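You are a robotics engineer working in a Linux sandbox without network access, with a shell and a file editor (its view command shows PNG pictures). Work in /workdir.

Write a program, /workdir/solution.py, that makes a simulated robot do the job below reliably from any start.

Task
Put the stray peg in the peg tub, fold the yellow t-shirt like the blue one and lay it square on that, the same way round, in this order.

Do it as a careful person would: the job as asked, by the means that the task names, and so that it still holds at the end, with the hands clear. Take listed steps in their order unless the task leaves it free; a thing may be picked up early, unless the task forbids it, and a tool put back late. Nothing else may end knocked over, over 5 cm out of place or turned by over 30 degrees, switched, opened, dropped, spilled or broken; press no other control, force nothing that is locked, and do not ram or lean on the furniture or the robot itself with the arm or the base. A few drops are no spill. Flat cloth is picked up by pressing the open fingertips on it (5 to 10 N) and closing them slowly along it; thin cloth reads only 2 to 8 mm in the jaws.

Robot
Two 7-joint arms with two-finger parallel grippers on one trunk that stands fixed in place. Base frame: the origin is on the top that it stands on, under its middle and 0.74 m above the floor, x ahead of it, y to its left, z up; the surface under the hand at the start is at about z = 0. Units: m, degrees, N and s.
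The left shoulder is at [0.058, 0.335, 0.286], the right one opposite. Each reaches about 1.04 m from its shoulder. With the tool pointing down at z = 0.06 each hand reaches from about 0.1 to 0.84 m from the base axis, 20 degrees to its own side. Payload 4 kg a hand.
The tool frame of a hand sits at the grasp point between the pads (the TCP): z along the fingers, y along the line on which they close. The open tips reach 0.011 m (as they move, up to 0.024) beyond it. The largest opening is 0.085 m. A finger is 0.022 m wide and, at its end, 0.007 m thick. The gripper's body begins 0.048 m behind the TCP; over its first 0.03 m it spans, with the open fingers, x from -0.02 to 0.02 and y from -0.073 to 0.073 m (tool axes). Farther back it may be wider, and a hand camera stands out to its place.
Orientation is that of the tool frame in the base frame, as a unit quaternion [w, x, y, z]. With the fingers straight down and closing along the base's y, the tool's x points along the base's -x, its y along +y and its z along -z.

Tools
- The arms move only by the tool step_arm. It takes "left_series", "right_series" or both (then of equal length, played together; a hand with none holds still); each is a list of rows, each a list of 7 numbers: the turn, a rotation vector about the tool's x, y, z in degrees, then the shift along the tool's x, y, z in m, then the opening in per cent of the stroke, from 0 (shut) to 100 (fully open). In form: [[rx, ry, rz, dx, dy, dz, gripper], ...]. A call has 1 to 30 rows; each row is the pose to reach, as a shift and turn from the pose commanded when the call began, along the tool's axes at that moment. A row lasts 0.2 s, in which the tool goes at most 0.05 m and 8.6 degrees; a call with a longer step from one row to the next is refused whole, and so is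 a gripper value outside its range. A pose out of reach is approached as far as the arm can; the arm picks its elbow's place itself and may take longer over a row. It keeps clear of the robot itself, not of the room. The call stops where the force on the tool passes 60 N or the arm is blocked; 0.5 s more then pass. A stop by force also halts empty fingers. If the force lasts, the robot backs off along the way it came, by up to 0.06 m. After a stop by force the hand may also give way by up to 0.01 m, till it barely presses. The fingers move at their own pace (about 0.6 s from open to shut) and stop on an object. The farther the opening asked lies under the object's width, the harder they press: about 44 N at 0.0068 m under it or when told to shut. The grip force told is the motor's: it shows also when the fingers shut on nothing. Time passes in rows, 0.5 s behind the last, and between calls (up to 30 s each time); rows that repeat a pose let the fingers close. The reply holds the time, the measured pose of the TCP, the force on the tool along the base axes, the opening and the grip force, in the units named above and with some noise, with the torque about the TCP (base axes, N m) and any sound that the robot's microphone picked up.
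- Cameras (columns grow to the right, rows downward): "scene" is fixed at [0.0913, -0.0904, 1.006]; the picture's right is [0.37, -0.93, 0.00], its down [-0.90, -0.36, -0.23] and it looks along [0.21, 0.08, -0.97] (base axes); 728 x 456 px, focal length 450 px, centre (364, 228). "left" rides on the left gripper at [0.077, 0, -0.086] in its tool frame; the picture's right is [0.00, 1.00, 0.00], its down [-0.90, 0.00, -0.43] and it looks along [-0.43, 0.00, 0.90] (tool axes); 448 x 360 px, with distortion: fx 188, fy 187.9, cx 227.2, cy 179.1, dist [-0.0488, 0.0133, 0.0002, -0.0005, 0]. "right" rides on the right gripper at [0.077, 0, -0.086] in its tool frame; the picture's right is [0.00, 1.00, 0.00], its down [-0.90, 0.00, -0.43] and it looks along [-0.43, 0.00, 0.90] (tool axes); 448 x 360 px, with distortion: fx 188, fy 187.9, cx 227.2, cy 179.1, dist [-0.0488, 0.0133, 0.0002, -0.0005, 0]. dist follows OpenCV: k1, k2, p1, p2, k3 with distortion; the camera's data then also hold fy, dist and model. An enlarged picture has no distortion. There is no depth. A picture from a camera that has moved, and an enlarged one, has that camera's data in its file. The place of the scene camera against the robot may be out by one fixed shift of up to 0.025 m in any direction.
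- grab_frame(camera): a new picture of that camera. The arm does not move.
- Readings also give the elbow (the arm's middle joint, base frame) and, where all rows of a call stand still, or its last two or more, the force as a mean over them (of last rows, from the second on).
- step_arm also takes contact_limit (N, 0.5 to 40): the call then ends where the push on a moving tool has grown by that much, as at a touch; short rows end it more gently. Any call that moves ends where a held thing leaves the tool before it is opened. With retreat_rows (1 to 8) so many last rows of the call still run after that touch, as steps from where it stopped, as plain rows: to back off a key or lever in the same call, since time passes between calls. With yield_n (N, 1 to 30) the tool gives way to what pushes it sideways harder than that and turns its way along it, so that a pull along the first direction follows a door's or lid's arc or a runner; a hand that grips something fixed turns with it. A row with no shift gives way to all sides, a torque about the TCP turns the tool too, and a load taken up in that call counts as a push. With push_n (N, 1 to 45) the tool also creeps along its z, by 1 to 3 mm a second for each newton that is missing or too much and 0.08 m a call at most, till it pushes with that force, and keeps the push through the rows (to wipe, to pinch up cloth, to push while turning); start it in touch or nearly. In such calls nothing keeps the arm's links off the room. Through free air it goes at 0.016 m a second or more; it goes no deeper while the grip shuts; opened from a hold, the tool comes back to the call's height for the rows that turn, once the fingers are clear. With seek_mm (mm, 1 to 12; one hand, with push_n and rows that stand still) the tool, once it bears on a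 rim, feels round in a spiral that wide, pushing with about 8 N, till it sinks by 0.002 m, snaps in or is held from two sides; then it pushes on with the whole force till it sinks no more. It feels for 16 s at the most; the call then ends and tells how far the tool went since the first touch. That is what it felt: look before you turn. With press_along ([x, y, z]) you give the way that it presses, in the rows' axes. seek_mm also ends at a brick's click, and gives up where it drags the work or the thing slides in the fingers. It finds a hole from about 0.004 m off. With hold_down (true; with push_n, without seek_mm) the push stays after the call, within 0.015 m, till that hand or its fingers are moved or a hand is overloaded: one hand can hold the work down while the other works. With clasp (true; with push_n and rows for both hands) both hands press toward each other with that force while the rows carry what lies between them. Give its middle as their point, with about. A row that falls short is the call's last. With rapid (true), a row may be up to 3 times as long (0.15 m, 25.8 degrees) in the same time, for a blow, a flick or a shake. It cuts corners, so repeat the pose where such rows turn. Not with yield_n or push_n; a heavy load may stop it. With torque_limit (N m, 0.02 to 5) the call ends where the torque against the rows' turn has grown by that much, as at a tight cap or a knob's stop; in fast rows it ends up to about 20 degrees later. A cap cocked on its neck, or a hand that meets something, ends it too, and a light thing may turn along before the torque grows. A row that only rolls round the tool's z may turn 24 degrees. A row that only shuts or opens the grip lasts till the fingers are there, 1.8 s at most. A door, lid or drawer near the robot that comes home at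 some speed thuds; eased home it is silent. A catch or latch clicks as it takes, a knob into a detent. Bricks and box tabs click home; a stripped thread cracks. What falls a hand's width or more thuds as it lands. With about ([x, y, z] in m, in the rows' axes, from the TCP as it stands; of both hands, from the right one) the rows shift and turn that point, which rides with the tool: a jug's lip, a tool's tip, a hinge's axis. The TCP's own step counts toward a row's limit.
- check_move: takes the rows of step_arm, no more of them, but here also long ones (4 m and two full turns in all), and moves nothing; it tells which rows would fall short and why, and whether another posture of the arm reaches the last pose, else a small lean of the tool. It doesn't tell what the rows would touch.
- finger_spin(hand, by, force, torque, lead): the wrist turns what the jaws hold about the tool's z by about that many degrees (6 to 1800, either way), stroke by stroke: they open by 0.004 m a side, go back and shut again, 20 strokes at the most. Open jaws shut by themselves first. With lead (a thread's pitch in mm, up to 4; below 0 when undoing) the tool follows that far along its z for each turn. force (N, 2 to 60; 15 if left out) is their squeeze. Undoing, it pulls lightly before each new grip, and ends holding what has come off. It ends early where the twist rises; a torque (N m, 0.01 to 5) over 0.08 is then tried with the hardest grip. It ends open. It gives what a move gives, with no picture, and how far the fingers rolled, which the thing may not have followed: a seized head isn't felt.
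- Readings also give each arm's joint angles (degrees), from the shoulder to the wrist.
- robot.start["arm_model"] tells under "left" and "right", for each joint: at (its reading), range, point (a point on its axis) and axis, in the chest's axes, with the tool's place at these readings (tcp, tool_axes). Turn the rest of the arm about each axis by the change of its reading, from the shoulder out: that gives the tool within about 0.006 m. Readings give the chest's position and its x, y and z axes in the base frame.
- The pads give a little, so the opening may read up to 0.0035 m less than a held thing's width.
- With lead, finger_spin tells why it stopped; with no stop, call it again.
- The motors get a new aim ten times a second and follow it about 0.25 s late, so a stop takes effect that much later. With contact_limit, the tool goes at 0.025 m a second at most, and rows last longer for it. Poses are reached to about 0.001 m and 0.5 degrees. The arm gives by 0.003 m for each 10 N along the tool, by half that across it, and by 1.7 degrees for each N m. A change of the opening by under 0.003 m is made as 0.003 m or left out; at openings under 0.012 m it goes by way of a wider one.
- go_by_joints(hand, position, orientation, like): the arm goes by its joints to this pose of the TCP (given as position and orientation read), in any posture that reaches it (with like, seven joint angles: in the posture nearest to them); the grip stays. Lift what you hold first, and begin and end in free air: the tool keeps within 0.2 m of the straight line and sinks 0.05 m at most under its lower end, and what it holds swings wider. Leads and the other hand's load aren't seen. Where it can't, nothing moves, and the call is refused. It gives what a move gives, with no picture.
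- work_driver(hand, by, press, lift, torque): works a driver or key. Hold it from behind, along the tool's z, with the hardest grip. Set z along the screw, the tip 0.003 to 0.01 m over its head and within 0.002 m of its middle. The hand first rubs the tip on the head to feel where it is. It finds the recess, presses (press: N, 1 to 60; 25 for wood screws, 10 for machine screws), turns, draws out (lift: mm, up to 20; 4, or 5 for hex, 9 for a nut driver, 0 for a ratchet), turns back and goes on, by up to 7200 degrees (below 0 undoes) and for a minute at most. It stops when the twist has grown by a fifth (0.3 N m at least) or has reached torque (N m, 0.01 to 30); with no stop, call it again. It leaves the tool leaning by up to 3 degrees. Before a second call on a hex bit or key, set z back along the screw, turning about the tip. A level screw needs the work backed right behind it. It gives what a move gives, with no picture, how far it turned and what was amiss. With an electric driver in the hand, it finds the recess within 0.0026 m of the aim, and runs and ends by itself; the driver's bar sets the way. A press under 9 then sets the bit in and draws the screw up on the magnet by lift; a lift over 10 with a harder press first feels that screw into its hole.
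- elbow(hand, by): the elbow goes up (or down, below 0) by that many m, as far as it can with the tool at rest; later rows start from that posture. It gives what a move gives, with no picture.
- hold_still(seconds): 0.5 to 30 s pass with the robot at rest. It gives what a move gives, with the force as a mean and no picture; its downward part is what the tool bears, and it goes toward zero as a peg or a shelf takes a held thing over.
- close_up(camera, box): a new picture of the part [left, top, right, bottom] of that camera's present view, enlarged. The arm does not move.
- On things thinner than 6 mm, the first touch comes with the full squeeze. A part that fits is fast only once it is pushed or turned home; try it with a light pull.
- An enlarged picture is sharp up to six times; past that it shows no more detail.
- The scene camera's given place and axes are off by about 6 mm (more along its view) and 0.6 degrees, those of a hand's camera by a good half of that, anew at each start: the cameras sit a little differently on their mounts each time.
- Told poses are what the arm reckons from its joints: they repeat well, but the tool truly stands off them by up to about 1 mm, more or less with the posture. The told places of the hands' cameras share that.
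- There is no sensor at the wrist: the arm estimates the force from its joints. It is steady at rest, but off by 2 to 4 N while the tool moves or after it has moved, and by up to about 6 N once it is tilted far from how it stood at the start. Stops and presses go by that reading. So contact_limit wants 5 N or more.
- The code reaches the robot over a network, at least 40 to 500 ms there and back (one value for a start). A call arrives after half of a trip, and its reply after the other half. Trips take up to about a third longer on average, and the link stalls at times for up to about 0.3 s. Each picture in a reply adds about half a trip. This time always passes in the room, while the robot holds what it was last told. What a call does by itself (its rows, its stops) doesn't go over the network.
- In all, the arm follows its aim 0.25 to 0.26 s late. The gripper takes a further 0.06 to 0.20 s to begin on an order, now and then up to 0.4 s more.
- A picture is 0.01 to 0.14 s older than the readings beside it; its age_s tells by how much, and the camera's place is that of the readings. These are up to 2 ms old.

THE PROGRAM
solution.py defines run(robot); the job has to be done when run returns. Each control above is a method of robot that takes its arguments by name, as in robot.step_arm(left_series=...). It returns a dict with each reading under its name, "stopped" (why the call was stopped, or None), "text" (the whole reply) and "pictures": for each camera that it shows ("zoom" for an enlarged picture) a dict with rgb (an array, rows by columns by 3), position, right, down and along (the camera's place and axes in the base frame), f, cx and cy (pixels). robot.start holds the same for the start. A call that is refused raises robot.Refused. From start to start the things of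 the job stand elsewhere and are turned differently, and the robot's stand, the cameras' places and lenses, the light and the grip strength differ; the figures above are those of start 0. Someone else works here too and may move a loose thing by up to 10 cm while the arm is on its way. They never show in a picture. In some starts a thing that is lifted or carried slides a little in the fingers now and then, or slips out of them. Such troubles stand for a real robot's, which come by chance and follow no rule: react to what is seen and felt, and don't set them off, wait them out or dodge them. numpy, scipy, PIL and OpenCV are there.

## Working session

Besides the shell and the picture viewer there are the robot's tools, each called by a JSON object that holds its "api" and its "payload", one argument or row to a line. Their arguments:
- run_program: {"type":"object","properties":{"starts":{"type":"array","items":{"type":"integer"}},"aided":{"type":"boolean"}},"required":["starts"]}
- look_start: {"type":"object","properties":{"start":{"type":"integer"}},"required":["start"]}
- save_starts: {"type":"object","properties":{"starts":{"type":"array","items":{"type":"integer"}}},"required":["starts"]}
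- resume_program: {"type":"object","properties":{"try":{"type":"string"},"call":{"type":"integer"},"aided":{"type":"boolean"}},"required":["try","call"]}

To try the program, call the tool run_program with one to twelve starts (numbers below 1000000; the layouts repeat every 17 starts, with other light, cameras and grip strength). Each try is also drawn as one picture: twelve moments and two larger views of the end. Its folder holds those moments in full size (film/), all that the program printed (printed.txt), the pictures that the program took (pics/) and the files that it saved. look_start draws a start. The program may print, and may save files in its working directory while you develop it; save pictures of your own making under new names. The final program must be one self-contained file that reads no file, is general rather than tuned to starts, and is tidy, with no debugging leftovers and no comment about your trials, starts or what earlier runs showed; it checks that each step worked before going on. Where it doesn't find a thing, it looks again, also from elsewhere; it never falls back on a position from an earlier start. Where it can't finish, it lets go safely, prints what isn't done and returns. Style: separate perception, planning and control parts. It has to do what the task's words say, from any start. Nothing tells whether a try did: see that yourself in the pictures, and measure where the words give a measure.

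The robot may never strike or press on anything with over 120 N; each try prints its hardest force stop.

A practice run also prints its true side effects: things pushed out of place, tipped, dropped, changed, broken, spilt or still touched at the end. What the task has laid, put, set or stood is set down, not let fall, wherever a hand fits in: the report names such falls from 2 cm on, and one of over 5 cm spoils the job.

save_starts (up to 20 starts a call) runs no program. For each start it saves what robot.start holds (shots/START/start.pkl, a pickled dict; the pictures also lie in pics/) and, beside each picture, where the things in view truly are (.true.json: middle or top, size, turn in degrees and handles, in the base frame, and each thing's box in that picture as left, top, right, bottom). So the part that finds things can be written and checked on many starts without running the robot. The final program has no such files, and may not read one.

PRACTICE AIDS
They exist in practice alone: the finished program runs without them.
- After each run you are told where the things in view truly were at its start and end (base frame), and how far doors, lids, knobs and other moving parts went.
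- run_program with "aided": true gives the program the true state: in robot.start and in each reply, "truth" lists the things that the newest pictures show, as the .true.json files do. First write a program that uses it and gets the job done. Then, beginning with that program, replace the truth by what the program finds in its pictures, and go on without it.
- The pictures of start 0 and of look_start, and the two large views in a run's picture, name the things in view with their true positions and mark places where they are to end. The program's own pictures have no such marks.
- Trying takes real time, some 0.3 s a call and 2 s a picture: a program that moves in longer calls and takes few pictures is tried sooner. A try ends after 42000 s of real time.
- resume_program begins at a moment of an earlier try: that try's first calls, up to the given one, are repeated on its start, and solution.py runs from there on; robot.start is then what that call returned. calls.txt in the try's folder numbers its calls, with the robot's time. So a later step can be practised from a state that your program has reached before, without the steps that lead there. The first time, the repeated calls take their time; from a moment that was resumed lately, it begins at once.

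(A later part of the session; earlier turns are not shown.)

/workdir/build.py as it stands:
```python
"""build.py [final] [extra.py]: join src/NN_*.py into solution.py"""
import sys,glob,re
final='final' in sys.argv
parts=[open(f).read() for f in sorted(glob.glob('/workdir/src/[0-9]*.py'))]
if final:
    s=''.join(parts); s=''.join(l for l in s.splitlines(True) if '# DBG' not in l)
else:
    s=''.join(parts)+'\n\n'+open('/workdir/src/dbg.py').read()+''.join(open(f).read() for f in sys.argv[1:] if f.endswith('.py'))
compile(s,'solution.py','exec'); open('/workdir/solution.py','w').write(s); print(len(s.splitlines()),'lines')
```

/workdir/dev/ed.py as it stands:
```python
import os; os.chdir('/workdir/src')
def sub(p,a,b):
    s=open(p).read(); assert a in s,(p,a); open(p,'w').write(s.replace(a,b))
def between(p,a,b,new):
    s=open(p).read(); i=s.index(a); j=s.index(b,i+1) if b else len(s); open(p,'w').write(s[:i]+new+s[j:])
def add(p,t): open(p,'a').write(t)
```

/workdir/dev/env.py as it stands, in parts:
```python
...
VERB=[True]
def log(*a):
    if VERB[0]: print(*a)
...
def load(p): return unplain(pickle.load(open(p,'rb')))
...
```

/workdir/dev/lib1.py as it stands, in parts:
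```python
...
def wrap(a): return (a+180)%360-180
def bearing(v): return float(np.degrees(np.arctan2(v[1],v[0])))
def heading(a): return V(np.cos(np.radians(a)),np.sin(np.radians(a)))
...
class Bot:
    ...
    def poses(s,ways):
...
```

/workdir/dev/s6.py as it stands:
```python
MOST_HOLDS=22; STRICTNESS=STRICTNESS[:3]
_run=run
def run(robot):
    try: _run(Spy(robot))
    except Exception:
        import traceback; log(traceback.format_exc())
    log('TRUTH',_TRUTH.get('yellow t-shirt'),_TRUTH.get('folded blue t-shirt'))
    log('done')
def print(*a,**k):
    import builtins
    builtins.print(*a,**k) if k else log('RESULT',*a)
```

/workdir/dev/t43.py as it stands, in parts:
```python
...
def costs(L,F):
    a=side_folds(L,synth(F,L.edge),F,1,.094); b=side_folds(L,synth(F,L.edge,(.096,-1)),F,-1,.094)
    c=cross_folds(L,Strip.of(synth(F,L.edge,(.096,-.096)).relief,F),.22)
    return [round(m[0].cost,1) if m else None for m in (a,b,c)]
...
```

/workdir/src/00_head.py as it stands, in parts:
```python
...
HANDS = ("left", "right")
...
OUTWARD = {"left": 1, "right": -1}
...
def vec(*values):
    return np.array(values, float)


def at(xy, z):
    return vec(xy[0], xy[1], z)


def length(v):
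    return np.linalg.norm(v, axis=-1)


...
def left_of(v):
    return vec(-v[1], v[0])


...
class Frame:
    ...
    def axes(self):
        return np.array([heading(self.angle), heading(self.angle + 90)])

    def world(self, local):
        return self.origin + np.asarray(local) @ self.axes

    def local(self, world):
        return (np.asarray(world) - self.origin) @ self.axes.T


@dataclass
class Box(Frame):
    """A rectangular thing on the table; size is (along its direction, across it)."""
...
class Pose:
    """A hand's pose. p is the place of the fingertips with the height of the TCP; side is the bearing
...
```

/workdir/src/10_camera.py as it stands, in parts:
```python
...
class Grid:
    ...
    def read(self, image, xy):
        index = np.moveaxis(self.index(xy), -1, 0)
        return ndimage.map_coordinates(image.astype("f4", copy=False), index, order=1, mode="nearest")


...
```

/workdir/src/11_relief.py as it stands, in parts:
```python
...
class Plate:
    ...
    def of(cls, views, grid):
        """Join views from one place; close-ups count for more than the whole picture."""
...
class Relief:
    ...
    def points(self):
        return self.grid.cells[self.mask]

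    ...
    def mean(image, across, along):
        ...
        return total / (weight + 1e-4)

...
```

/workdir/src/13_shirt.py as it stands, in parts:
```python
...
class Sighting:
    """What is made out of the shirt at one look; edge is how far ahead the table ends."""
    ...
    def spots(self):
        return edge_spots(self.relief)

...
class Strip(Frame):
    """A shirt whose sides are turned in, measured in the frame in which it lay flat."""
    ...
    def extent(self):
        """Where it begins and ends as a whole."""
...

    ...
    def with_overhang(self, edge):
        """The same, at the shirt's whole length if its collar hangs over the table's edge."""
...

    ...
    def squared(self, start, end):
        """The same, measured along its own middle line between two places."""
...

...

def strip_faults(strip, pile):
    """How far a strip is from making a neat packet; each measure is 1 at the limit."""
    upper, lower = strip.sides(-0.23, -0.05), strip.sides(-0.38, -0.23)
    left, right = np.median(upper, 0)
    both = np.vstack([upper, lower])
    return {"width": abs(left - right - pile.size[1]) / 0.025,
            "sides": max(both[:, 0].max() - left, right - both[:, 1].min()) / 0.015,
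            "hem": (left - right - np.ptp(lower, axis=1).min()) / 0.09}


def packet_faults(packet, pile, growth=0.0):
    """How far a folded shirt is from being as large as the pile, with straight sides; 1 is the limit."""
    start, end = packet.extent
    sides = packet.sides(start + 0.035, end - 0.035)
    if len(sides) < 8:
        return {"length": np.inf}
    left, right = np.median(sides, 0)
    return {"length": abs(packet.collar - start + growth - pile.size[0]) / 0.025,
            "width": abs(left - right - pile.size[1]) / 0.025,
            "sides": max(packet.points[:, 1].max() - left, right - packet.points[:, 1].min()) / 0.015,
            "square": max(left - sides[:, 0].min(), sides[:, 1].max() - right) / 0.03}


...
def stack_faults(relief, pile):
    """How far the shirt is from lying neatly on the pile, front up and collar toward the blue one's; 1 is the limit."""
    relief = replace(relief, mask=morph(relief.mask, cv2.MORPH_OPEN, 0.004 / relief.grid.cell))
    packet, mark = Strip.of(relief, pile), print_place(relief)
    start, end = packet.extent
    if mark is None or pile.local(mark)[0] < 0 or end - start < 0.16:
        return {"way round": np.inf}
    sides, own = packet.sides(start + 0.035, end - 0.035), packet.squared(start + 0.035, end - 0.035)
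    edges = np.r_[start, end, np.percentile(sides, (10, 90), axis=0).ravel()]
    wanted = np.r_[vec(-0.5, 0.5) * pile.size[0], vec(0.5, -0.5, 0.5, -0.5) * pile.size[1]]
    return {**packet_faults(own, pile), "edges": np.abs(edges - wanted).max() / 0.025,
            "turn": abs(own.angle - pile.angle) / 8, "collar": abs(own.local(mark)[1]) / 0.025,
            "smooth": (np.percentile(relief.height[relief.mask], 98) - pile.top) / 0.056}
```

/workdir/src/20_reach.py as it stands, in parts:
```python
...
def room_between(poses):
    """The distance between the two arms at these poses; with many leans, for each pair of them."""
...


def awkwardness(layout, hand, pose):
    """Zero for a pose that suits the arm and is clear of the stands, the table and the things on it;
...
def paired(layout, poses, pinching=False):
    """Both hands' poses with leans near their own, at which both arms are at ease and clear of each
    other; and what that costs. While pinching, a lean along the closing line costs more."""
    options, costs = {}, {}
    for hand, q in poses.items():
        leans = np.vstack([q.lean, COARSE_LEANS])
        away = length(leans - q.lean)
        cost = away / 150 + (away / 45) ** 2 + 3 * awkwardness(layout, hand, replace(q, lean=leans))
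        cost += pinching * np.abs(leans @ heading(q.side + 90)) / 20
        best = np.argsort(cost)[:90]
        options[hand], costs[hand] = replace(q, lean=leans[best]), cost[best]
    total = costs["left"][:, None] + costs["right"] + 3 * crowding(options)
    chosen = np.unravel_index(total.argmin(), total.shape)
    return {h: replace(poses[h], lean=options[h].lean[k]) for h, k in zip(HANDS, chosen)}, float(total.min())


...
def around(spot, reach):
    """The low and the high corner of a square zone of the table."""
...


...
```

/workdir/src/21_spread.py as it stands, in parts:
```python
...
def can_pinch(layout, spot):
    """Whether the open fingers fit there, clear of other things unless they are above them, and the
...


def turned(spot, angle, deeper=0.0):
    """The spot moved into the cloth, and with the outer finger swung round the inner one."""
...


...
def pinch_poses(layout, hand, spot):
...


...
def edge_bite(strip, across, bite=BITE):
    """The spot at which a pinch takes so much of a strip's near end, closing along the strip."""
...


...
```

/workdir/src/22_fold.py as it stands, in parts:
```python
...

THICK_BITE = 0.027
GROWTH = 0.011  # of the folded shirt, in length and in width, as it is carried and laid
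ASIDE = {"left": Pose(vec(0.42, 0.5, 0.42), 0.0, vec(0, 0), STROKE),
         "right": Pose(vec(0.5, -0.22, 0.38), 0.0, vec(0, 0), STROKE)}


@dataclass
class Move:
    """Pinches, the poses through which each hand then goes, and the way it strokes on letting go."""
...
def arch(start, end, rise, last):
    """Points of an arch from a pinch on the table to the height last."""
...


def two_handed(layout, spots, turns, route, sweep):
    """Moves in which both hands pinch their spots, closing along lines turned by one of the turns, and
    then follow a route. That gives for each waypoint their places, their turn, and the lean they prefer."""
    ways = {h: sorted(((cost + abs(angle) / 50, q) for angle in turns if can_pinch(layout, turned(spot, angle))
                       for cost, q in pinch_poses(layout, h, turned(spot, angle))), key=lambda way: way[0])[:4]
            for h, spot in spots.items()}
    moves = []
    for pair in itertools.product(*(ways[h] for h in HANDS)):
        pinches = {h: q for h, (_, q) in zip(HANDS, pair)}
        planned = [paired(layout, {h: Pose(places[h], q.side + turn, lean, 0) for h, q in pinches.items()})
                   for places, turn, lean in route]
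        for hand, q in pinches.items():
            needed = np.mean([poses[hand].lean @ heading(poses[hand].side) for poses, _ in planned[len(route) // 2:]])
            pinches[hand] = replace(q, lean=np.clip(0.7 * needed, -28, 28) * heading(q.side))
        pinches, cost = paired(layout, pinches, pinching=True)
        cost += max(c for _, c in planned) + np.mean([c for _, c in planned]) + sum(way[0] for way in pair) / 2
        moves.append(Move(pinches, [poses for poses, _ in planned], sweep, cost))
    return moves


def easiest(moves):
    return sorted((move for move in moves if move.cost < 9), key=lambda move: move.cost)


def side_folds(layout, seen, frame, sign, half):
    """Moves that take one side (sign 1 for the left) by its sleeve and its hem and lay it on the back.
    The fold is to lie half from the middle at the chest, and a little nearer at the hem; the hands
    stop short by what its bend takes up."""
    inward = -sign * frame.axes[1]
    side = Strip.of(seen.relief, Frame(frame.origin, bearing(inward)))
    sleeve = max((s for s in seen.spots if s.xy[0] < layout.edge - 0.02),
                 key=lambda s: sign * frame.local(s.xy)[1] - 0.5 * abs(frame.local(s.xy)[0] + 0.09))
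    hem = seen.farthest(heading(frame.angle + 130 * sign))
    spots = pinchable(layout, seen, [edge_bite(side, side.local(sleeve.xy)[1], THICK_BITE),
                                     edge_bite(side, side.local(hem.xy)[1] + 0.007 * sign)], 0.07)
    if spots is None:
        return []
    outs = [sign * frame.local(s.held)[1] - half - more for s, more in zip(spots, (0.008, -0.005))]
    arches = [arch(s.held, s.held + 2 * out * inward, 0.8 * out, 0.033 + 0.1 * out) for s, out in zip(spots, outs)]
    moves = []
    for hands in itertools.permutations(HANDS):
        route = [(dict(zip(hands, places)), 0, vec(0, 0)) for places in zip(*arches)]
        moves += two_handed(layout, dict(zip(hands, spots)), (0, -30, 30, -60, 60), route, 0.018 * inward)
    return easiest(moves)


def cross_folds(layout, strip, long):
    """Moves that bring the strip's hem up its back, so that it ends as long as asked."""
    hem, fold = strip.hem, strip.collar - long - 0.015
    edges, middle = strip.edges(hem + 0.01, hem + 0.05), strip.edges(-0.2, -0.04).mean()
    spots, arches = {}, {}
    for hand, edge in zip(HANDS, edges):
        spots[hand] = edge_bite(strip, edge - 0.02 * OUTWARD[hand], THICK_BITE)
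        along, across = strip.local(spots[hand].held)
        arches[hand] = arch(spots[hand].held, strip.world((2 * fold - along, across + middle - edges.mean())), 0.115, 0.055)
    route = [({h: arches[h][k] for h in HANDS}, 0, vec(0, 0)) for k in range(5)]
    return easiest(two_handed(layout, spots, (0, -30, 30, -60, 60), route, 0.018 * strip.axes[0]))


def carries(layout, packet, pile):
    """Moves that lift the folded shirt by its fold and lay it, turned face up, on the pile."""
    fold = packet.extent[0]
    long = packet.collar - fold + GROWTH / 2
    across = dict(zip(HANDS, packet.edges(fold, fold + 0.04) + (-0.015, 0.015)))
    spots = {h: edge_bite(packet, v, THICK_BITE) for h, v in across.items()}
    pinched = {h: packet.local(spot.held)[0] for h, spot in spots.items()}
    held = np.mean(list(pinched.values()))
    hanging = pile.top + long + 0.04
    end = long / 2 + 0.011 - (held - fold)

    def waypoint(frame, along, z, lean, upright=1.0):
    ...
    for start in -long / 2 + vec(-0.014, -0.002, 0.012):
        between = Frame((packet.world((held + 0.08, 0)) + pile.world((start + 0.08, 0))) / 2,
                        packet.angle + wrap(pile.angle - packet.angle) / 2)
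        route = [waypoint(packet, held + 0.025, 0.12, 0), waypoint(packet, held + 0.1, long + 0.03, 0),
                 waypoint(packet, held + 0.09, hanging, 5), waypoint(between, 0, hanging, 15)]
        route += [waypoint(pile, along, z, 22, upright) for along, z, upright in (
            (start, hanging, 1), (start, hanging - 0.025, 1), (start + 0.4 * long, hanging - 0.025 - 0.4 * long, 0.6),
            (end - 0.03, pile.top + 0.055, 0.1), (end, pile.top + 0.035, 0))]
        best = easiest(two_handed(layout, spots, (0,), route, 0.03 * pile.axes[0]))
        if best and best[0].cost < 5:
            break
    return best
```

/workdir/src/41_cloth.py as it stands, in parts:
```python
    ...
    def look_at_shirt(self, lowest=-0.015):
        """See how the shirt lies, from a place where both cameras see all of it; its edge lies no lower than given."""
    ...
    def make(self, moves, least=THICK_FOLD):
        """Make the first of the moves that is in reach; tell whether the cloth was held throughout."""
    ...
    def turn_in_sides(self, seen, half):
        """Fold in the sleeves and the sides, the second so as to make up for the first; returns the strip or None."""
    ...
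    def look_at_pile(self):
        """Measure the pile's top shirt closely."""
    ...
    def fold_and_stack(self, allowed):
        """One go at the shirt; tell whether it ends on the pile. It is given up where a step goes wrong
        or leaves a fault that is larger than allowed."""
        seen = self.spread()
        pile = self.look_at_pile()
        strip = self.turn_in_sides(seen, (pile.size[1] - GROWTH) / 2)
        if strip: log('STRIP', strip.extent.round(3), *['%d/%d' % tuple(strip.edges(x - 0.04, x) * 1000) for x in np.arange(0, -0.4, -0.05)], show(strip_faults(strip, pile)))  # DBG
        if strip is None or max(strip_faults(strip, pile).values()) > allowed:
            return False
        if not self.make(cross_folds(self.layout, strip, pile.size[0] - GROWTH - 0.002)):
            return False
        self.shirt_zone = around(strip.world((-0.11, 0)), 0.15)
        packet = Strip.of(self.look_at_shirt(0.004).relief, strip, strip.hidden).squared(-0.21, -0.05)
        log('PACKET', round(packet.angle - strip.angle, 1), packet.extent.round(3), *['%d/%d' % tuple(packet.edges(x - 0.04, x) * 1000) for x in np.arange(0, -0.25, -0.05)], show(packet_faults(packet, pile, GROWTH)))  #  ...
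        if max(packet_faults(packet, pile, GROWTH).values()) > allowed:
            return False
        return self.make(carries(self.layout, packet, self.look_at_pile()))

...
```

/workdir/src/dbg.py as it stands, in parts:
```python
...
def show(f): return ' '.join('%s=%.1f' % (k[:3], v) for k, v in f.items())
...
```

```bash
cd /workdir/dev && cat > /tmp/p.py <<'E'
from ed import *
sub('20_reach.py','''other; and what that costs. While pinching, a lean along the closing line costs more."""''','''other; and what that costs. While pinching, a lean that lifts a fingertip costs more, most for the outer one."""''')
sub('20_reach.py','''        cost += pinching * np.abs(leans @ heading(q.side + 90)) / 20
''','''        if pinching:
            cost += np.maximum(leans @ q.inward / 20, leans @ q.inward / -8)
''')
sub('22_fold.py','''    """Moves in which both hands pinch their spots, closing along lines turned by one of the turns, and
    then follow a route. That gives for each waypoint their places, their turn, and the lean they prefer."""
    ways = {h: sorted(((cost + abs(angle) / 50, q) for angle in turns if can_pinch(layout, turned(spot, angle))
                       for cost, q in pinch_poses(layout, h, turned(spot, angle))), key=lambda way: way[0])[:4]
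            for h, spot in spots.items()}
''','''    """Moves in which both hands pinch their spots, turned by one of their turns at its cost, and then
    follow a route. That gives for each waypoint their places, their turn, and the lean they prefer."""
    ways = {h: sorted(((cost + more, q) for angle, more in turns[h] if can_pinch(layout, turned(spot, angle))
                       for cost, q in pinch_poses(layout, h, turned(spot, angle))), key=lambda way: way[0])[:NW]
            for h, spot in spots.items()}
''')
sub('22_fold.py','''two_handed(layout, dict(zip(hands, spots)), (0, -30, 30, -60, 60), route''','''two_handed(layout, dict(zip(hands, spots)), SIDE_TURNS, route''')
sub('22_fold.py','''two_handed(layout, spots, (0, -30, 30, -60, 60), route''','''two_handed(layout, spots, CORNER_TURNS, route''')
sub('22_fold.py','''two_handed(layout, spots, (0,), route''','''two_handed(layout, spots, NO_TURNS, route''')
sub('22_fold.py','''THICK_BITE = 0.027
''','''NW = 5
THICK_BITE = 0.027
NO_TURNS = {h: [(0, 0)] for h in HANDS}
SIDE_TURNS = {h: [(angle, abs(angle) / 50) for angle in (0, -30, 30, -60, 60)] for h in HANDS}
CORNER_TURNS = {h: [(-OUTWARD[h] * angle, cost) for angle, cost in ((0, 0), (25, 0.3), (50, 1), (-25, 1), (-50, 3))] for h in HANDS}
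''')
E
PYTHONPATH=.:$PYTHONPATH python3 /tmp/p.py; cat > t61.py <<'E'
"""cross folds planned anew"""
from env import *
import re,time
VERB[0]=False
def desc(mv,S): return ' '.join('%s turn%4.0f side%5.0f along%4.0f cross%4.0f |'%(h[0],-OUTWARD[h]*wrap(bearing(q.inward)-S.angle),q.side,q.lean@q.inward,q.lean@left_of(q.inward)) for h,q in mv.pinches.items())+' %.1f'%mv.cost
for run in sys.argv[1:]:
 for D in sorted(glob.glob(f'/workdir/runs/{run}_*')):
  for part in [p for p in open(D+'/log.txt').read().split('LOOK ')[1:] if 'STRIP' in p][:1]:
    k=int(part.split()[0]); d=load(D+'/look%02d.pkl'%k); L=d['layout']; F=Sighting(load(D+'/look%02d.pkl'%(k-2))['relief'],L.edge).fit
    S=Strip.of(d['relief'],F).squared(-.3,-.05).with_overhang(L.edge); t=time.time()
    m=cross_folds(L,S,.216,*([draw_back(L,S)] if 'draw_back' in globals() else []))
    print(D[-11:],'L%2d'%(int(D.split('start')[1])%17),S.world((S.hem,0)).round(2),'%3.0f'%S.angle,'over%4.0f'%((S.world((S.collar,0))[0]-L.edge)*1000),m and desc(m[0],S),'%.1fs'%(time.time()-t))
E
python3 t61.py 044 045
```

```text
044_start82 L14 [0.18 0.08]  16 over  19 l turn  25 side  -99 along   3 cross  19 | r turn  25 side  -49 along  -1 cross  17 | 1.7 3.9s
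044_start83 L15 [ 0.2 -0.1]   5 over  10 l turn  25 side   70 along   2 cross -25 | r turn   0 side  -85 along  -2 cross -18 | 1.5 4.0s
044_start84 L16 [0.15 0.04]  13 over  -9 l turn  25 side -102 along  -2 cross  12 | r turn  25 side  -52 along  -3 cross  25 | 1.9 4.1s
044_start85 L 0 [0.16 0.06]  21 over  -7 l turn  25 side  -94 along  -1 cross  18 | r turn  25 side  -44 along   0 cross  25 | 1.8 4.1s
044_start86 L 1 [0.17 0.13]   9 over  21 l turn  25 side -106 along  -1 cross  25 | r turn  25 side  -56 along   4 cross  27 | 2.3 4.1s
044_start87 L 2 [0.17 0.05]   6 over  28 l turn  25 side -109 along  -0 cross  19 | r turn  25 side  -59 along  -3 cross  30 | 1.8 4.2s
044_start88 L 3 [0.14 0.05]  16 over  26 l turn  25 side  -99 along  -2 cross  12 | r turn  25 side  -49 along   2 cross  30 | 1.8 4.1s
044_start92 L 7 [0.09 0.05]  25 over  -2 l turn  50 side   65 along -16 cross   6 | r turn  25 side  -40 along  -2 cross  22 | 4.3 4.0s
044_start94 L 9 [0.16 0.01]  29 over -36 l turn  25 side  -86 along   1 cross  12 | r turn  25 side  -36 along  -1 cross  22 | 1.4 3.8s
044_start97 L12 [0.12 0.03] -26 over-124 l turn  25 side -141 along   0 cross -47 | r turn -50 side   14 along   4 cross  -7 | 3.8 3.8s
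45_start104 L 2 [0.16 0.05]  10 over   9 l turn  -0 side  -80 along   2 cross  12 | r turn  25 side  -55 along  -1 cross  30 | 1.6 3.8s
45_start109 L 7 [0.09 0.05]  22 over  15 l turn  50 side   62 along -11 cross   8 | r turn  50 side  -18 along  -0 cross  19 | 4.0 3.9s
45_start113 L11 [0.18 0.16]  -2 over  85 l turn  -0 side   88 along  -7 cross  24 | r turn  25 side  -67 along   0 cross  32 | 2.9 3.8s
45_start114 L12 [0.13 0.01] -15 over -74 l turn  25 side   50 along -10 cross -16 | r turn  25 side  100 along  -2 cross -12 | 2.8 3.8s
045_start89 L 4 [0.18 0.04]  23 over   6 l turn  25 side  -92 along  -0 cross  12 | r turn  25 side  -42 along   1 cross  17 | 1.2 3.8s
045_start90 L 5 [0.19 0.04]  14 over -11 l turn  25 side -101 along   4 cross  13 | r turn  25 side  -51 along   2 cross  22 | 1.6 3.9s
045_start91 L 6 [0.19 0.09]  15 over -18 l turn  25 side -100 along   3 cross  19 | r turn  25 side  -50 along  -1 cross  17 | 1.8 3.9s
045_start92 L 7 [0.09 0.06]  22 over   8 l turn  50 side   62 along -16 cross   5 | r turn  25 side  -43 along   1 cross  25 | 4.3 3.9s
045_start93 L 8 [0.25 0.05]   4 over  59 l turn  25 side   69 along   1 cross  13 | r turn  25 side  -61 along  -2 cross   8 | 1.1 3.8s
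045_start95 L10 [0.21 0.08]   2 over  16 l turn  -0 side  -88 along   0 cross  12 | r turn  25 side  -63 along   0 cross  27 | 1.5 3.7s
045_start96 L11 [0.16 0.13]   0 over  61 l turn  25 side   65 along  -7 cross  30 | r turn  25 side  -65 along  -1 cross  27 | 3.0 3.8s
045_start98 L13 [0.18 0.04]   1 over -16 l turn  25 side   66 along   1 cross  13 | r turn  25 side  -64 along  -8 cross  24 | 2.3 3.9s
```

```bash
cd /workdir/dev && cat > t62.py <<'E'
"""cross pinches as made, and outcome"""
from env import *
import re
VERB[0]=False
for run in sys.argv[1:]:
 for D in sorted(glob.glob(f'/workdir/runs/{run}_*')):
  parts=open(D+'/log.txt').read().split('LOOK ')[1:]
  for i,part in enumerate(parts[:-1]):
    k=int(part.split()[0]); f=D+'/hold%02d.pkl'%k
    if 'STRIP' not in part or 'PLAN' not in part: continue
    mv=load(f); d=load(D+'/look%02d.pkl'%(k-2)); F=Sighting(d['relief'],d['layout'].edge).fit; s=''
    for h,q in mv.pinches.items():
        g=[(float(x),float(z)) for x,z in re.findall(r'\| %s \[.*? g(-?[0-9.]+) F\[.*?, .*?, (.*?)\]'%h[0],part.split('PLAN')[1]) if float(x)<15]
        s+='t%4.0f a%4.0f c%4.0f g%4.1f F%3.0f |'%(-OUTWARD[h]*wrap(bearing(q.inward)-F.angle),q.lean@q.inward,q.lean@left_of(q.inward),*g[0])
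    m=re.search(r'PACKET (\S+)',parts[i+1]); print(D[-11:],s,m and m[1])
E
python3 t62.py 043 044 045
```

```text
043_start70 t  30 a  -3 c  11 g 2.8 F 12 |t  -0 a -10 c   9 g 2.0 F  7 | -2.5
043_start73 t  32 a  -0 c  19 g 2.4 F  9 |t  -2 a -11 c   8 g 4.8 F  8 | -2.6
043_start75 t  61 a   2 c -32 g 2.7 F  9 |t  -1 a   0 c   9 g 4.8 F  6 | -0.3
043_start76 t  -1 a  -6 c   6 g 2.3 F 10 |t   1 a  -6 c   6 g 3.9 F  8 | 0.2
043_start78 t  32 a   6 c  16 g 3.6 F 14 |t  -2 a  -6 c   1 g 2.0 F  9 | -3.0
043_start79 t -62 a   2 c  22 g 2.9 F 14 |t  32 a  -2 c   8 g 2.9 F  6 | -0.1
043_start80 t  28 a -12 c -13 g 2.4 F 10 |t -58 a  -5 c -23 g 4.0 F 13 | -2.1
043_start81 t   0 a -12 c   0 g 2.8 F 10 |t  30 a   2 c  -8 g 4.0 F  7 | 1.6
044_start82 t  30 a  -4 c  17 g 2.3 F 10 |t  -0 a   1 c  25 g 2.9 F  8 | 0.2
044_start83 t  31 a   0 c   0 g 5.6 F  9 |t  -1 a -12 c  -5 g 3.2 F 10 | -2.2
044_start84 t  32 a  -4 c  11 g 3.2 F 10 |t  -2 a -14 c  22 g 2.3 F  9 | -2.5
044_start85 t  29 a  -8 c  11 g 2.9 F 10 |t   1 a  -2 c  27 g 3.5 F 12 | -0.4
044_start86 t -31 a -10 c  16 g 3.2 F 12 |t   1 a  -1 c  31 g 4.8 F  7 | 2.9
044_start87 t  30 a  -2 c  19 g 2.4 F 11 |t  -0 a -11 c   7 g 2.9 F  9 | -2.4
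044_start88 t  32 a  -3 c  12 g 4.5 F 13 |t  -2 a -13 c  22 g 0.3 F  5 | -1.8
044_start92 t -60 a  -2 c  18 g 4.5 F 14 |t  30 a  -0 c  22 g 2.5 F  9 | 10.2
044_start94 t  30 a  -0 c  12 g 4.4 F 10 |t   0 a  -4 c  30 g 2.4 F  9 | 0.0
044_start97 t   0 a -14 c -13 g 4.8 F 11 |t -60 a  -1 c -12 g 6.7 F 12 | -1.8
45_start104 t  30 a  -4 c  11 g 2.8 F 10 |t  -0 a -11 c   8 g 2.1 F  7 | -0.2
45_start109 t -59 a   3 c  19 g 7.9 F 12 |t  29 a  -2 c  22 g 2.4 F  8 | 4.3
45_start114 t  30 a  -9 c -17 g 0.0 F 11 |t  30 a  -3 c -12 g 4.8 F 12 | None
45_start114 t  29 a  -8 c -17 g 1.7 F 14 |t -59 a  -3 c -12 g 3.1 F 11 | -4.8
45_start114 t  32 a  -8 c -17 g 2.5 F 16 |t  -2 a   2 c  -6 g 3.9 F  6 | -1.4
045_start89 t  31 a   4 c  13 g 4.8 F  9 |t  -1 a  -2 c  27 g 2.9 F 12 | -1.0
045_start89 t  31 a  -2 c  12 g 3.5 F 12 |t  -1 a  -2 c  27 g 2.9 F  7 | 0.5
045_start89 t  30 a   5 c  13 g 4.5 F 14 |t  -0 a  -1 c  27 g 4.0 F  8 | -0.3
045_start90 t  29 a  -3 c  12 g 5.2 F 13 |t   1 a -10 c   9 g 3.2 F 12 | -1.7
045_start90 t  30 a  -1 c  19 g 4.4 F 10 |t   0 a -11 c   8 g 2.4 F  9 | -1.4
045_start91 t  29 a  -5 c  17 g 6.3 F 15 |t   1 a  -8 c  15 g 3.2 F  6 | 0.1
045_start91 t  -1 a -11 c  13 g 2.7 F 13 |t   1 a   3 c  30 g 5.3 F  5 | 5.1
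045_start92 t   1 a  -7 c  16 g 2.5 F 14 |t  29 a  -5 c  35 g 2.0 F  5 | 1.8
045_start93 t  -1 a -12 c   1 g 2.9 F  8 |t   1 a   0 c   0 g 2.4 F  5 | 1.4
045_start95 t  31 a -13 c -14 g 0.0 F 10 |t  29 a   0 c   0 g 4.9 F  8 | None
045_start95 t   2 a  -6 c  12 g 3.0 F 12 |t  -2 a -11 c  18 g 1.9 F 10 | 1.3
045_start96 t -58 a  -4 c  19 g 5.1 F 14 |t  28 a  -5 c  16 g 2.4 F  7 | 7.3
045_start96 t  -0 a -17 c  14 g 3.3 F 15 |t  30 a   5 c  -3 g 3.6 F  5 | 3.2
045_start98 t  28 a  -0 c  13 g 4.8 F 10 |t  32 a  -6 c  25 g 0.0 F 11 | -0.5
```

```bash
cd /workdir/dev && sed -e "s/^for run in sys.argv\[1:\]:/import env; env.NW=10\nfor run in sys.argv[1:]:/" -e "s#{run}_\*#{run}#" t61.py > t63.py && cat >> t63.py <<'E'
    for mv in m[:7]: print('     ',desc(mv,S),'awk',[round(float(awkwardness(L,h,q)),2) for h,q in mv.pinches.items()],'room %.3f'%room_between(mv.pinches),[[int(length(P[h].lean)) for P in mv.path] for h in HANDS])
E
python3 t63.py 045_start114 044_start97 045_start109 045_start92 045_start98 045_start113
```

```text
45_start114 L12 [0.13 0.01] -15 over -74 l turn  50 side   25 along   1 cross -27 | r turn  25 side  100 along  -2 cross -12 | 2.1 14.3s
      l turn  50 side   25 along   1 cross -27 | r turn  25 side  100 along  -2 cross -12 | 2.1 awk [0.0, 0.0] room 0.053 [[8, 6, 6, 6, 6], [6, 8, 8, 8, 8]]
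      l turn  25 side   50 along -10 cross -16 | r turn  25 side  100 along  -2 cross -12 | 2.8 awk [0.0, 0.0] room 0.034 [[8, 6, 6, 6, 6], [6, 8, 8, 8, 8]]
      l turn  50 side   25 along   1 cross -27 | r turn  50 side  -55 along  -7 cross -10 | 3.1 awk [0.0, 0.0] room 0.059 [[6, 0, 0, 0, 0], [0, 6, 6, 6, 6]]
      l turn  50 side -155 along   1 cross -27 | r turn  50 side  -55 along  -7 cross -10 | 3.1 awk [0.0, 0.0] room 0.049 [[6, 0, 0, 0, 0], [0, 6, 6, 6, 6]]
      l turn  50 side   25 along   3 cross -35 | r turn   0 side   75 along  -4 cross  -7 | 3.1 awk [0.0, 0.0] room 0.029 [[18, 8, 8, 8, 8], [12, 13, 13, 13, 13]]
      l turn  25 side   50 along  -3 cross  13 | r turn  50 side  -55 along -11 cross  15 | 3.2 awk [0.0, 0.0] room 0.044 [[0, 0, 0, 0, 0], [0, 0, 0, 0, 0]]
      l turn  25 side   50 along -11 cross -25 | r turn   0 side   75 along  -4 cross  -7 | 3.5 awk [0.0, 0.0] room 0.026 [[16, 13, 13, 13, 13], [6, 6, 6, 6, 6]]
044_start97 L12 [0.12 0.03] -26 over-124 l turn  25 side -141 along   0 cross -47 | r turn -50 side   14 along   4 cross  -7 | 3.8 8.8s
      l turn  25 side -141 along   0 cross -47 | r turn -50 side   14 along   4 cross  -7 | 3.8 awk [0.0, 0.0] room 0.049 [[16, 18, 18, 18, 18], [6, 0, 0, 0, 0]]
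      l turn  25 side   39 along  -5 cross -35 | r turn -50 side   14 along   4 cross  -7 | 3.9 awk [0.0, 0.0] room 0.033 [[0, 0, 0, 0, 0], [8, 6, 6, 6, 6]]
      l turn  50 side   14 along   1 cross -19 | r turn  50 side  -66 along -14 cross  13 | 4.1 awk [0.0, 0.0] room 0.061 [[8, 0, 0, 0, 8], [0, 8, 8, 8, 0]]
      l turn  50 side -166 along   1 cross -19 | r turn  50 side  -66 along -14 cross  13 | 4.1 awk [0.0, 0.0] room 0.061 [[8, 0, 0, 0, 8], [0, 8, 8, 8, 0]]
      l turn  50 side -166 along   3 cross -38 | r turn -50 side   14 along  -3 cross -12 | 4.1 awk [0.0, 0.0] room 0.027 [[6, 6, 6, 6, 6], [8, 6, 6, 6, 6]]
      l turn  50 side   14 along   1 cross -19 | r turn  50 side  114 along -14 cross  13 | 4.2 awk [0.0, 0.0] room 0.061 [[8, 0, 0, 0, 8], [0, 8, 8, 8, 0]]
      l turn  50 side   14 along   6 cross -26 | r turn -50 side   14 along  -3 cross -12 | 4.3 awk [0.0, 0.0] room 0.024 [[6, 0, 0, 0, 6], [8, 8, 8, 8, 6]]
45_start109 L 7 [0.09 0.05]  22 over  15 l turn -50 side  -18 along  -0 cross  19 | r turn  25 side  -43 along  -3 cross  30 | 3.7 13.8s
      l turn -50 side  -18 along  -0 cross  19 | r turn  25 side  -43 along  -3 cross  30 | 3.7 awk [0.0, 0.0] room 0.028 [[18, 0, 0, 0, 0], [6, 6, 6, 0, 0]]
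      l turn  50 side   62 along -11 cross   8 | r turn  50 side  -18 along  -0 cross  19 | 4.0 awk [0.09, 0.0] room 0.054 [[8, 0, 0, 0, 0], [13, 6, 6, 6, 6]]
      l turn  50 side   62 along -11 cross   8 | r turn  50 side  162 along  -0 cross  19 | 4.0 awk [0.09, 0.0] room 0.039 [[8, 0, 0, 0, 0], [13, 6, 6, 6, 6]]
      l turn  50 side   62 along -11 cross   8 | r turn  25 side  -43 along  -4 cross  21 | 4.0 awk [0.09, 0.0] room 0.067 [[8, 0, 0, 0, 0], [8, 0, 0, 0, 0]]
      l turn -50 side  -18 along  -0 cross  19 | r turn   0 side  -68 along -12 cross  18 | 4.3 awk [0.0, 0.0] room 0.027 [[8, 0, 0, 0, 0], [8, 0, 0, 0, 0]]
      l turn -50 side  -18 along  -0 cross  19 | r turn  25 side  137 along  -3 cross  38 | 4.3 awk [0.0, 0.0] room 0.036 [[8, 0, 6, 6, 6], [26, 16, 13, 13, 13]]
      l turn  50 side   62 along -11 cross   8 | r turn  25 side  137 along  -3 cross  30 | 4.7 awk [0.09, 0.0] room 0.039 [[18, 8, 6, 6, 6], [8, 6, 6, 6, 6]]
045_start92 L 7 [0.09 0.06]  22 over   8 l turn -50 side  -18 along  -0 cross  19 | r turn  25 side  -43 along   1 cross  34 | 4.0 13.8s
      l turn -50 side  -18 along  -0 cross  19 | r turn  25 side  -43 along   1 cross  34 | 4.0 awk [0.0, 0.12] room 0.029 [[24, 6, 6, 0, 0], [6, 12, 0, 6, 6]]
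      l turn -50 side  -18 along  -0 cross  19 | r turn  25 side  137 along   1 cross  42 | 4.2 awk [0.0, 0.0] room 0.036 [[13, 6, 0, 0, 0], [26, 18, 18, 18, 18]]
      l turn  50 side   62 along -16 cross   5 | r turn  25 side  -43 along   1 cross  25 | 4.3 awk [0.0, 0.0] room 0.064 [[13, 6, 0, 0, 0], [8, 6, 6, 6, 6]]
      l turn -50 side  -18 along  -0 cross  19 | r turn   0 side  -68 along -10 cross  23 | 4.4 awk [0.0, 0.0] room 0.027 [[13, 6, 0, 0, 0], [13, 6, 6, 6, 6]]
      l turn  -0 side  -68 along  -7 cross  16 | r turn  25 side  -43 along   1 cross  34 | 4.6 awk [0.0, 0.12] room 0.021 [[13, 8, 8, 8, 12], [25, 21, 13, 13, 12]]
      l turn  50 side   62 along -16 cross   5 | r turn  50 side  -18 along  -0 cross  19 | 4.7 awk [0.0, 0.0] room 0.041 [[13, 6, 8, 8, 0], [16, 12, 0, 0, 8]]
      l turn  50 side   62 along -16 cross   5 | r turn  25 side  137 along   1 cross  25 | 5.2 awk [0.0, 0.0] room 0.025 [[24, 13, 6, 6, 6], [8, 6, 8, 8, 6]]
045_start98 L13 [0.18 0.04]   1 over -16 l turn  25 side   66 along   1 cross  13 | r turn  50 side  -39 along  -2 cross  22 | 1.7 14.7s
      l turn  25 side   66 along   1 cross  13 | r turn  50 side  -39 along  -2 cross  22 | 1.7 awk [0.0, 0.0] room 0.056 [[0, 0, 0, 0, 0], [6, 6, 6, 6, 6]]
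      l turn  25 side -114 along   1 cross  13 | r turn  50 side  -39 along  -2 cross  22 | 1.8 awk [0.0, 0.0] room 0.051 [[6, 6, 6, 6, 6], [8, 8, 8, 8, 8]]
      l turn  25 side   66 along   1 cross  13 | r turn  50 side  141 along  -2 cross  22 | 1.9 awk [0.0, 0.0] room 0.029 [[0, 0, 0, 0, 0], [6, 6, 6, 6, 6]]
      l turn  50 side   41 along  -3 cross -21 | r turn  25 side  -64 along   0 cross -13 | 1.9 awk [0.01, 0.0] room 0.057 [[0, 0, 0, 0, 0], [6, 6, 6, 6, 6]]
      l turn  50 side -139 along  -3 cross -21 | r turn  25 side  -64 along   3 cross  -8 | 2.0 awk [0.01, 0.0] room 0.041 [[0, 0, 0, 0, 0], [6, 6, 6, 6, 6]]
      l turn  50 side   41 along  -3 cross -21 | r turn  25 side  116 along   0 cross -13 | 2.1 awk [0.01, 0.0] room 0.057 [[8, 6, 6, 8, 8], [6, 8, 8, 6, 8]]
      l turn  50 side   41 along  -1 cross  17 | r turn  50 side  141 along  -2 cross  22 | 2.3 awk [0.0, 0.0] room 0.035 [[0, 0, 0, 0, 0], [6, 8, 8, 8, 6]]
45_start113 L11 [0.18 0.16]  -2 over  85 l turn  50 side -142 along  -4 cross -35 | r turn  25 side  -67 along  -0 cross   4 | 2.7 15.0s
      l turn  50 side -142 along  -4 cross -35 | r turn  25 side  -67 along  -0 cross   4 | 2.7 awk [0.0, 0.0] room 0.080 [[8, 0, 0, 0, 0], [6, 6, 6, 6, 6]]
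      l turn  -0 side   88 along  -7 cross  24 | r turn  25 side  -67 along   0 cross  32 | 2.9 awk [0.0, 0.0] room 0.050 [[8, 0, 0, 0, 0], [6, 6, 6, 6, 6]]
      l turn  50 side -142 along  -4 cross -35 | r turn  50 side  -42 along  -0 cross   3 | 3.0 awk [0.0, 0.0] room 0.075 [[13, 6, 6, 6, 6], [6, 6, 6, 6, 6]]
      l turn  25 side -117 along  -2 cross -48 | r turn  25 side  -67 along   0 cross   0 | 3.1 awk [0.0, 0.0] room 0.100 [[16, 6, 0, 0, 8], [6, 8, 13, 13, 8]]
      l turn  50 side   38 along  -9 cross -31 | r turn  25 side  -67 along   0 cross  -2 | 3.1 awk [0.0, 0.0] room 0.070 [[8, 0, 0, 0, 0], [6, 6, 6, 6, 6]]
      l turn -50 side  -42 along   1 cross  17 | r turn  25 side  -67 along   0 cross  32 | 3.2 awk [0.0, 0.0] room 0.027 [[13, 6, 6, 6, 6], [0, 0, 0, 0, 0]]
      l turn  50 side   38 along  -9 cross -31 | r turn  25 side  113 along   0 cross   1 | 3.2 awk [0.0, 0.0] room 0.071 [[13, 8, 8, 6, 6], [6, 8, 6, 8, 8]]
```

```bash
cd /workdir/dev && cat > /tmp/p.py <<'E'
from ed import *
between('22_fold.py','NW = 5','ASIDE =','''THICK_BITE = 0.027
GROWTH = vec(0.011, 0.02)  # of the folded shirt, in length and in width, as it is carried and laid
# For each hand, the angles by which its pinch may be turned, and what they cost.
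NO_TURNS = {h: [(0, 0)] for h in HANDS}
SIDE_TURNS = {h: [(angle, abs(angle) / 100) for angle in (0, -30, 30, -60, 60)] for h in HANDS}
CORNER_TURNS = {h: list(zip(OUTWARD[h] * vec(0, -25, -50, 25, 50), (0, 0.15, 0.55, 0.6, 2.6))) for h in HANDS}
''')
between('22_fold.py','    ways = {h: sorted(((cost + more','def easiest','''    ways = [[(cost / 4 + more, q) for angle, more in turns[h] if can_pinch(layout, turned(spots[h], angle))
             for cost, q in pinch_poses(layout, h, turned(spots[h], angle))] for h in HANDS]
    pairs = [(a + b, {"left": left, "right": right}) for (a, left), (b, right) in itertools.product(*ways)]
    moves = []
    for basic, pinches in sorted(pairs, key=lambda pair: pair[0] + paired(layout, pair[1], pinching=True)[1])[:14]:
        planned = [paired(layout, {h: Pose(places[h], q.side + turn, lean, 0) for h, q in pinches.items()})
                   for places, turn, lean in route]
        path, costs = zip(*planned)
        for hand, q in pinches.items():
            needed = np.mean([poses[hand].lean @ heading(poses[hand].side) for poses in path[len(path) // 2:]])
            pinches[hand] = replace(q, lean=np.clip(0.7 * needed, -28, 28) * heading(q.side))
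        pinches, cost = paired(layout, pinches, pinching=True)
        moves.append(Move(pinches, list(path), sweep, basic + cost + max(costs) + np.mean(costs)))
    return moves


''')
between('22_fold.py','def cross_folds','def carries','''def draw_back(layout, strip):
    """How far a strip has to be drawn back so that, once folded, it cannot slide off the table."""
    overhang = strip.world((strip.collar, 0))[0] - layout.edge
    return overhang - 0.015 if overhang > 0.035 else 0.0


def cross_folds(layout, strip, long, back):
    """Moves that draw the strip back so far and bring its hem up its back, so that it ends as long as asked."""
    hem, fold = strip.hem, strip.collar - long - 0.017
    edges, middle = strip.edges(hem + 0.01, hem + 0.05), strip.edges(-0.2, -0.04).mean()
    spots, ways = {}, []
    for hand, edge in zip(HANDS, edges):
        spots[hand] = edge_bite(strip, edge - 0.018 * OUTWARD[hand], THICK_BITE)
        along, across = strip.local(spots[hand].held)
        start, end = strip.shifted(-back).world([(along, across), (2 * fold - along, across + middle - edges.mean())])
        ways.append([at(start, 0.034)] * (back > 0) + list(arch(start, end, 0.115, 0.055)))
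    route = [(dict(zip(HANDS, places)), 0, vec(0, 0)) for places in zip(*ways)]
    return easiest(two_handed(layout, spots, CORNER_TURNS, route, 0.018 * strip.axes[0]))


''')
sub('22_fold.py','fold + GROWTH / 2','fold + GROWTH[0] / 2')
sub('22_fold.py','[at(start, 0.034)] * (back > 0) + list(arch(start, end, 0.115, 0.055))','([at(start, 0.034)] if back else []) + list(arch(start, end, 0.115, 0.055))')
sub('00_head.py','''        return (np.asarray(world) - self.origin) @ self.axes.T
''','''        return (np.asarray(world) - self.origin) @ self.axes.T

    def shifted(self, ahead):
        return replace(self, origin=self.world((ahead, 0)))
''')
sub('13_shirt.py','def packet_faults(packet, pile, growth=0.0):\n    """How far a folded shirt is from being as large as the pile, with straight sides; 1 is the limit."""','def packet_faults(packet, size):\n    """How far a folded shirt is from having this size and straight sides; 1 is the limit."""')
sub('13_shirt.py','''abs(packet.collar - start + growth - pile.size[0]) / 0.025,
            "width": abs(left - right - pile.size[1]) / 0.025,''','''abs(packet.collar - start - size[0]) / 0.025,
            "width": abs(left - right - size[1]) / 0.025,''')
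sub('13_shirt.py','def strip_faults(strip, pile):\n    """How far a strip is from making a neat packet;','def strip_faults(strip, size):\n    """How far a strip is from making a neat packet of this size;')
sub('13_shirt.py','abs(left - right - pile.size[1]) / 0.025','abs(left - right - size[1]) / 0.025')
sub('13_shirt.py','''    return {**packet_faults(own, pile), "edges": np.abs(edges - wanted).max() / 0.025,
''','''    return {**packet_faults(own, pile.size), "edges": np.abs(edges - wanted).max() / 0.025,
            "widest": abs(np.ptp(own.points[:, 1]) - 0.003 - pile.size[1]) / 0.025,
''')
between('41_cloth.py','        pile = self.look_at_pile()\n        strip =','        return self.make(carries','''        size = self.look_at_pile().size - GROWTH
        strip = self.turn_in_sides(seen, size[1] / 2)
        if strip: log('STRIP', strip.extent.round(3), *['%d/%d' % tuple(strip.edges(x - 0.04, x) * 1000) for x in np.arange(0, -0.4, -0.05)], show(strip_faults(strip, size)))  # DBG
        if strip is None or max(strip_faults(strip, size).values()) > allowed:
            return False
        back = draw_back(self.layout, strip)
        if not self.make(cross_folds(self.layout, strip, size[0], back)):
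            return False
        strip = strip.shifted(-back)
        self.shirt_zone = around(strip.world((-0.11, 0)), 0.15)
        packet = Strip.of(self.look_at_shirt(0.004).relief, strip, strip.hidden).squared(-0.21, -0.05)
        log('PACKET', round(packet.angle - strip.angle, 1), 'back %.3f hid %.3f' % (back, strip.hidden), packet.extent.round(3), *['%d/%d' % tuple(packet.edges(x - 0.04, x) * 1000) for x in np.arange(0, -0.25, -0.05)], show(packet_faults(packet, size)))  # DBG
        if max(packet_faults(packet, size).values()) > allowed:
            return False
''')
E
PYTHONPATH=.:$PYTHONPATH python3 /tmp/p.py; python3 t61.py 045; cat t15.py | head -30
```

```text
45_start104 L 2 [0.16 0.05]  10 over   9 l turn  -0 side  -80 along   2 cross  12 | r turn  25 side  -55 along  -1 cross  30 | 1.6 5.0s
45_start109 L 7 [0.09 0.05]  22 over  15 l turn  50 side   62 along -11 cross   8 | r turn  50 side  -18 along  -0 cross  19 | 3.9 4.7s
45_start113 L11 [0.18 0.16]  -2 over  85 l turn  -0 side   88 along  -7 cross  24 | r turn  25 side  -67 along   0 cross  32 | 3.3 4.8s
45_start114 L12 [0.13 0.01] -15 over -74 l turn  50 side   25 along   1 cross -27 | r turn  25 side  100 along  -2 cross -12 | 2.0 4.5s
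045_start89 L 4 [0.18 0.04]  23 over   6 l turn  25 side  -92 along  -0 cross  12 | r turn  25 side  -42 along   1 cross  17 | 1.3 4.5s
045_start90 L 5 [0.19 0.04]  14 over -11 l turn  25 side -101 along   4 cross  13 | r turn  25 side  -51 along   2 cross  22 | 1.4 4.5s
045_start91 L 6 [0.19 0.09]  15 over -18 l turn  25 side -100 along   3 cross  19 | r turn  25 side  -50 along  -1 cross  17 | 1.6 4.4s
045_start92 L 7 [0.09 0.06]  22 over   8 l turn  -0 side  -68 along  -7 cross  16 | r turn  25 side  -43 along   1 cross  34 | 4.0 4.4s
045_start93 L 8 [0.25 0.05]   4 over  59 l turn  25 side   69 along   1 cross  13 | r turn  25 side  -61 along  -2 cross   8 | 1.2 4.9s
045_start95 L10 [0.21 0.08]   2 over  16 l turn  -0 side  -88 along   0 cross  12 | r turn  25 side  -63 along   0 cross  27 | 1.5 4.5s
045_start96 L11 [0.16 0.13]   0 over  61 l turn  25 side   65 along  -7 cross  30 | r turn  25 side  -65 along  -1 cross  27 | 3.3 4.7s
045_start98 L13 [0.18 0.04]   1 over -16 l turn  25 side   66 along   1 cross  13 | r turn  50 side  141 along  -2 cross  22 | 1.6 4.4s
from mock import *
import time
d=load('/workdir/runs/026_start29/look09.pkl'); S=Sighting(d['relief'],d['layout'].edge); R=Mock(); job=Job(R); job.layout=d['layout']
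def cut(f):
    m=S.relief.mask&f(*np.moveaxis(S.fit.local(S.relief.grid.cells),-1,0)); return Sighting(replace(S.relief,mask=m),S.edge)
pre=[Sighting(load('/workdir/runs/026_start29/look%02d.pkl'%k)['relief'],S.edge) for k in range(1,9)]
looks=iter(pre+[S,cut(lambda a,c:c<.092),cut(lambda a,c:abs(c)<.094),cut(lambda a,c:(abs(c)<.094)&(a>-.22)),S])
job.look_at_shirt=lambda *a:next(looks); job.look_at_pile=lambda:Box(vec(.442,.259),18.4,vec(.2264,.1867),.0436)
t=time.time(); S.lies_flat=lambda:True; job.spread_=job.spread; job.spread=lambda:(job.shake_out(job.first_in_reach(spreading_holds(job.layout,pre[0],job.laid))),job.shake_out(job.first_in_reach(spreading_holds(job.layout,S,Laid()))),[next(looks) for _ in range(9)])[-1][-1]
print(job.fold_and_stack(5),R.t,time.time()-t)
```

```bash
cd /workdir/dev && python3 t15.py 2>&1 | tail -4 | cut -c1-250; cd .. && python3 build.py dev/s6.py
```

```text
PACKET 0.3 back 0.000 hid -inf [-0.22   0.005] 94/-93 93/-93 94/-93 93/-94 93/-94 len=0.4 wid=0.8 sid=0.0 squ=0.0
PLAN move {'left': ([0.341, 0.048], 69, [-6.0, -18.0]), 'right': ([0.285, -0.1], 69, [0.0, -6.0])} [] 0 1.4
  in turn [-0.021, 0.018, -0.017]
True 75.50000000000001 26.094642639160156
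2256 lines
```

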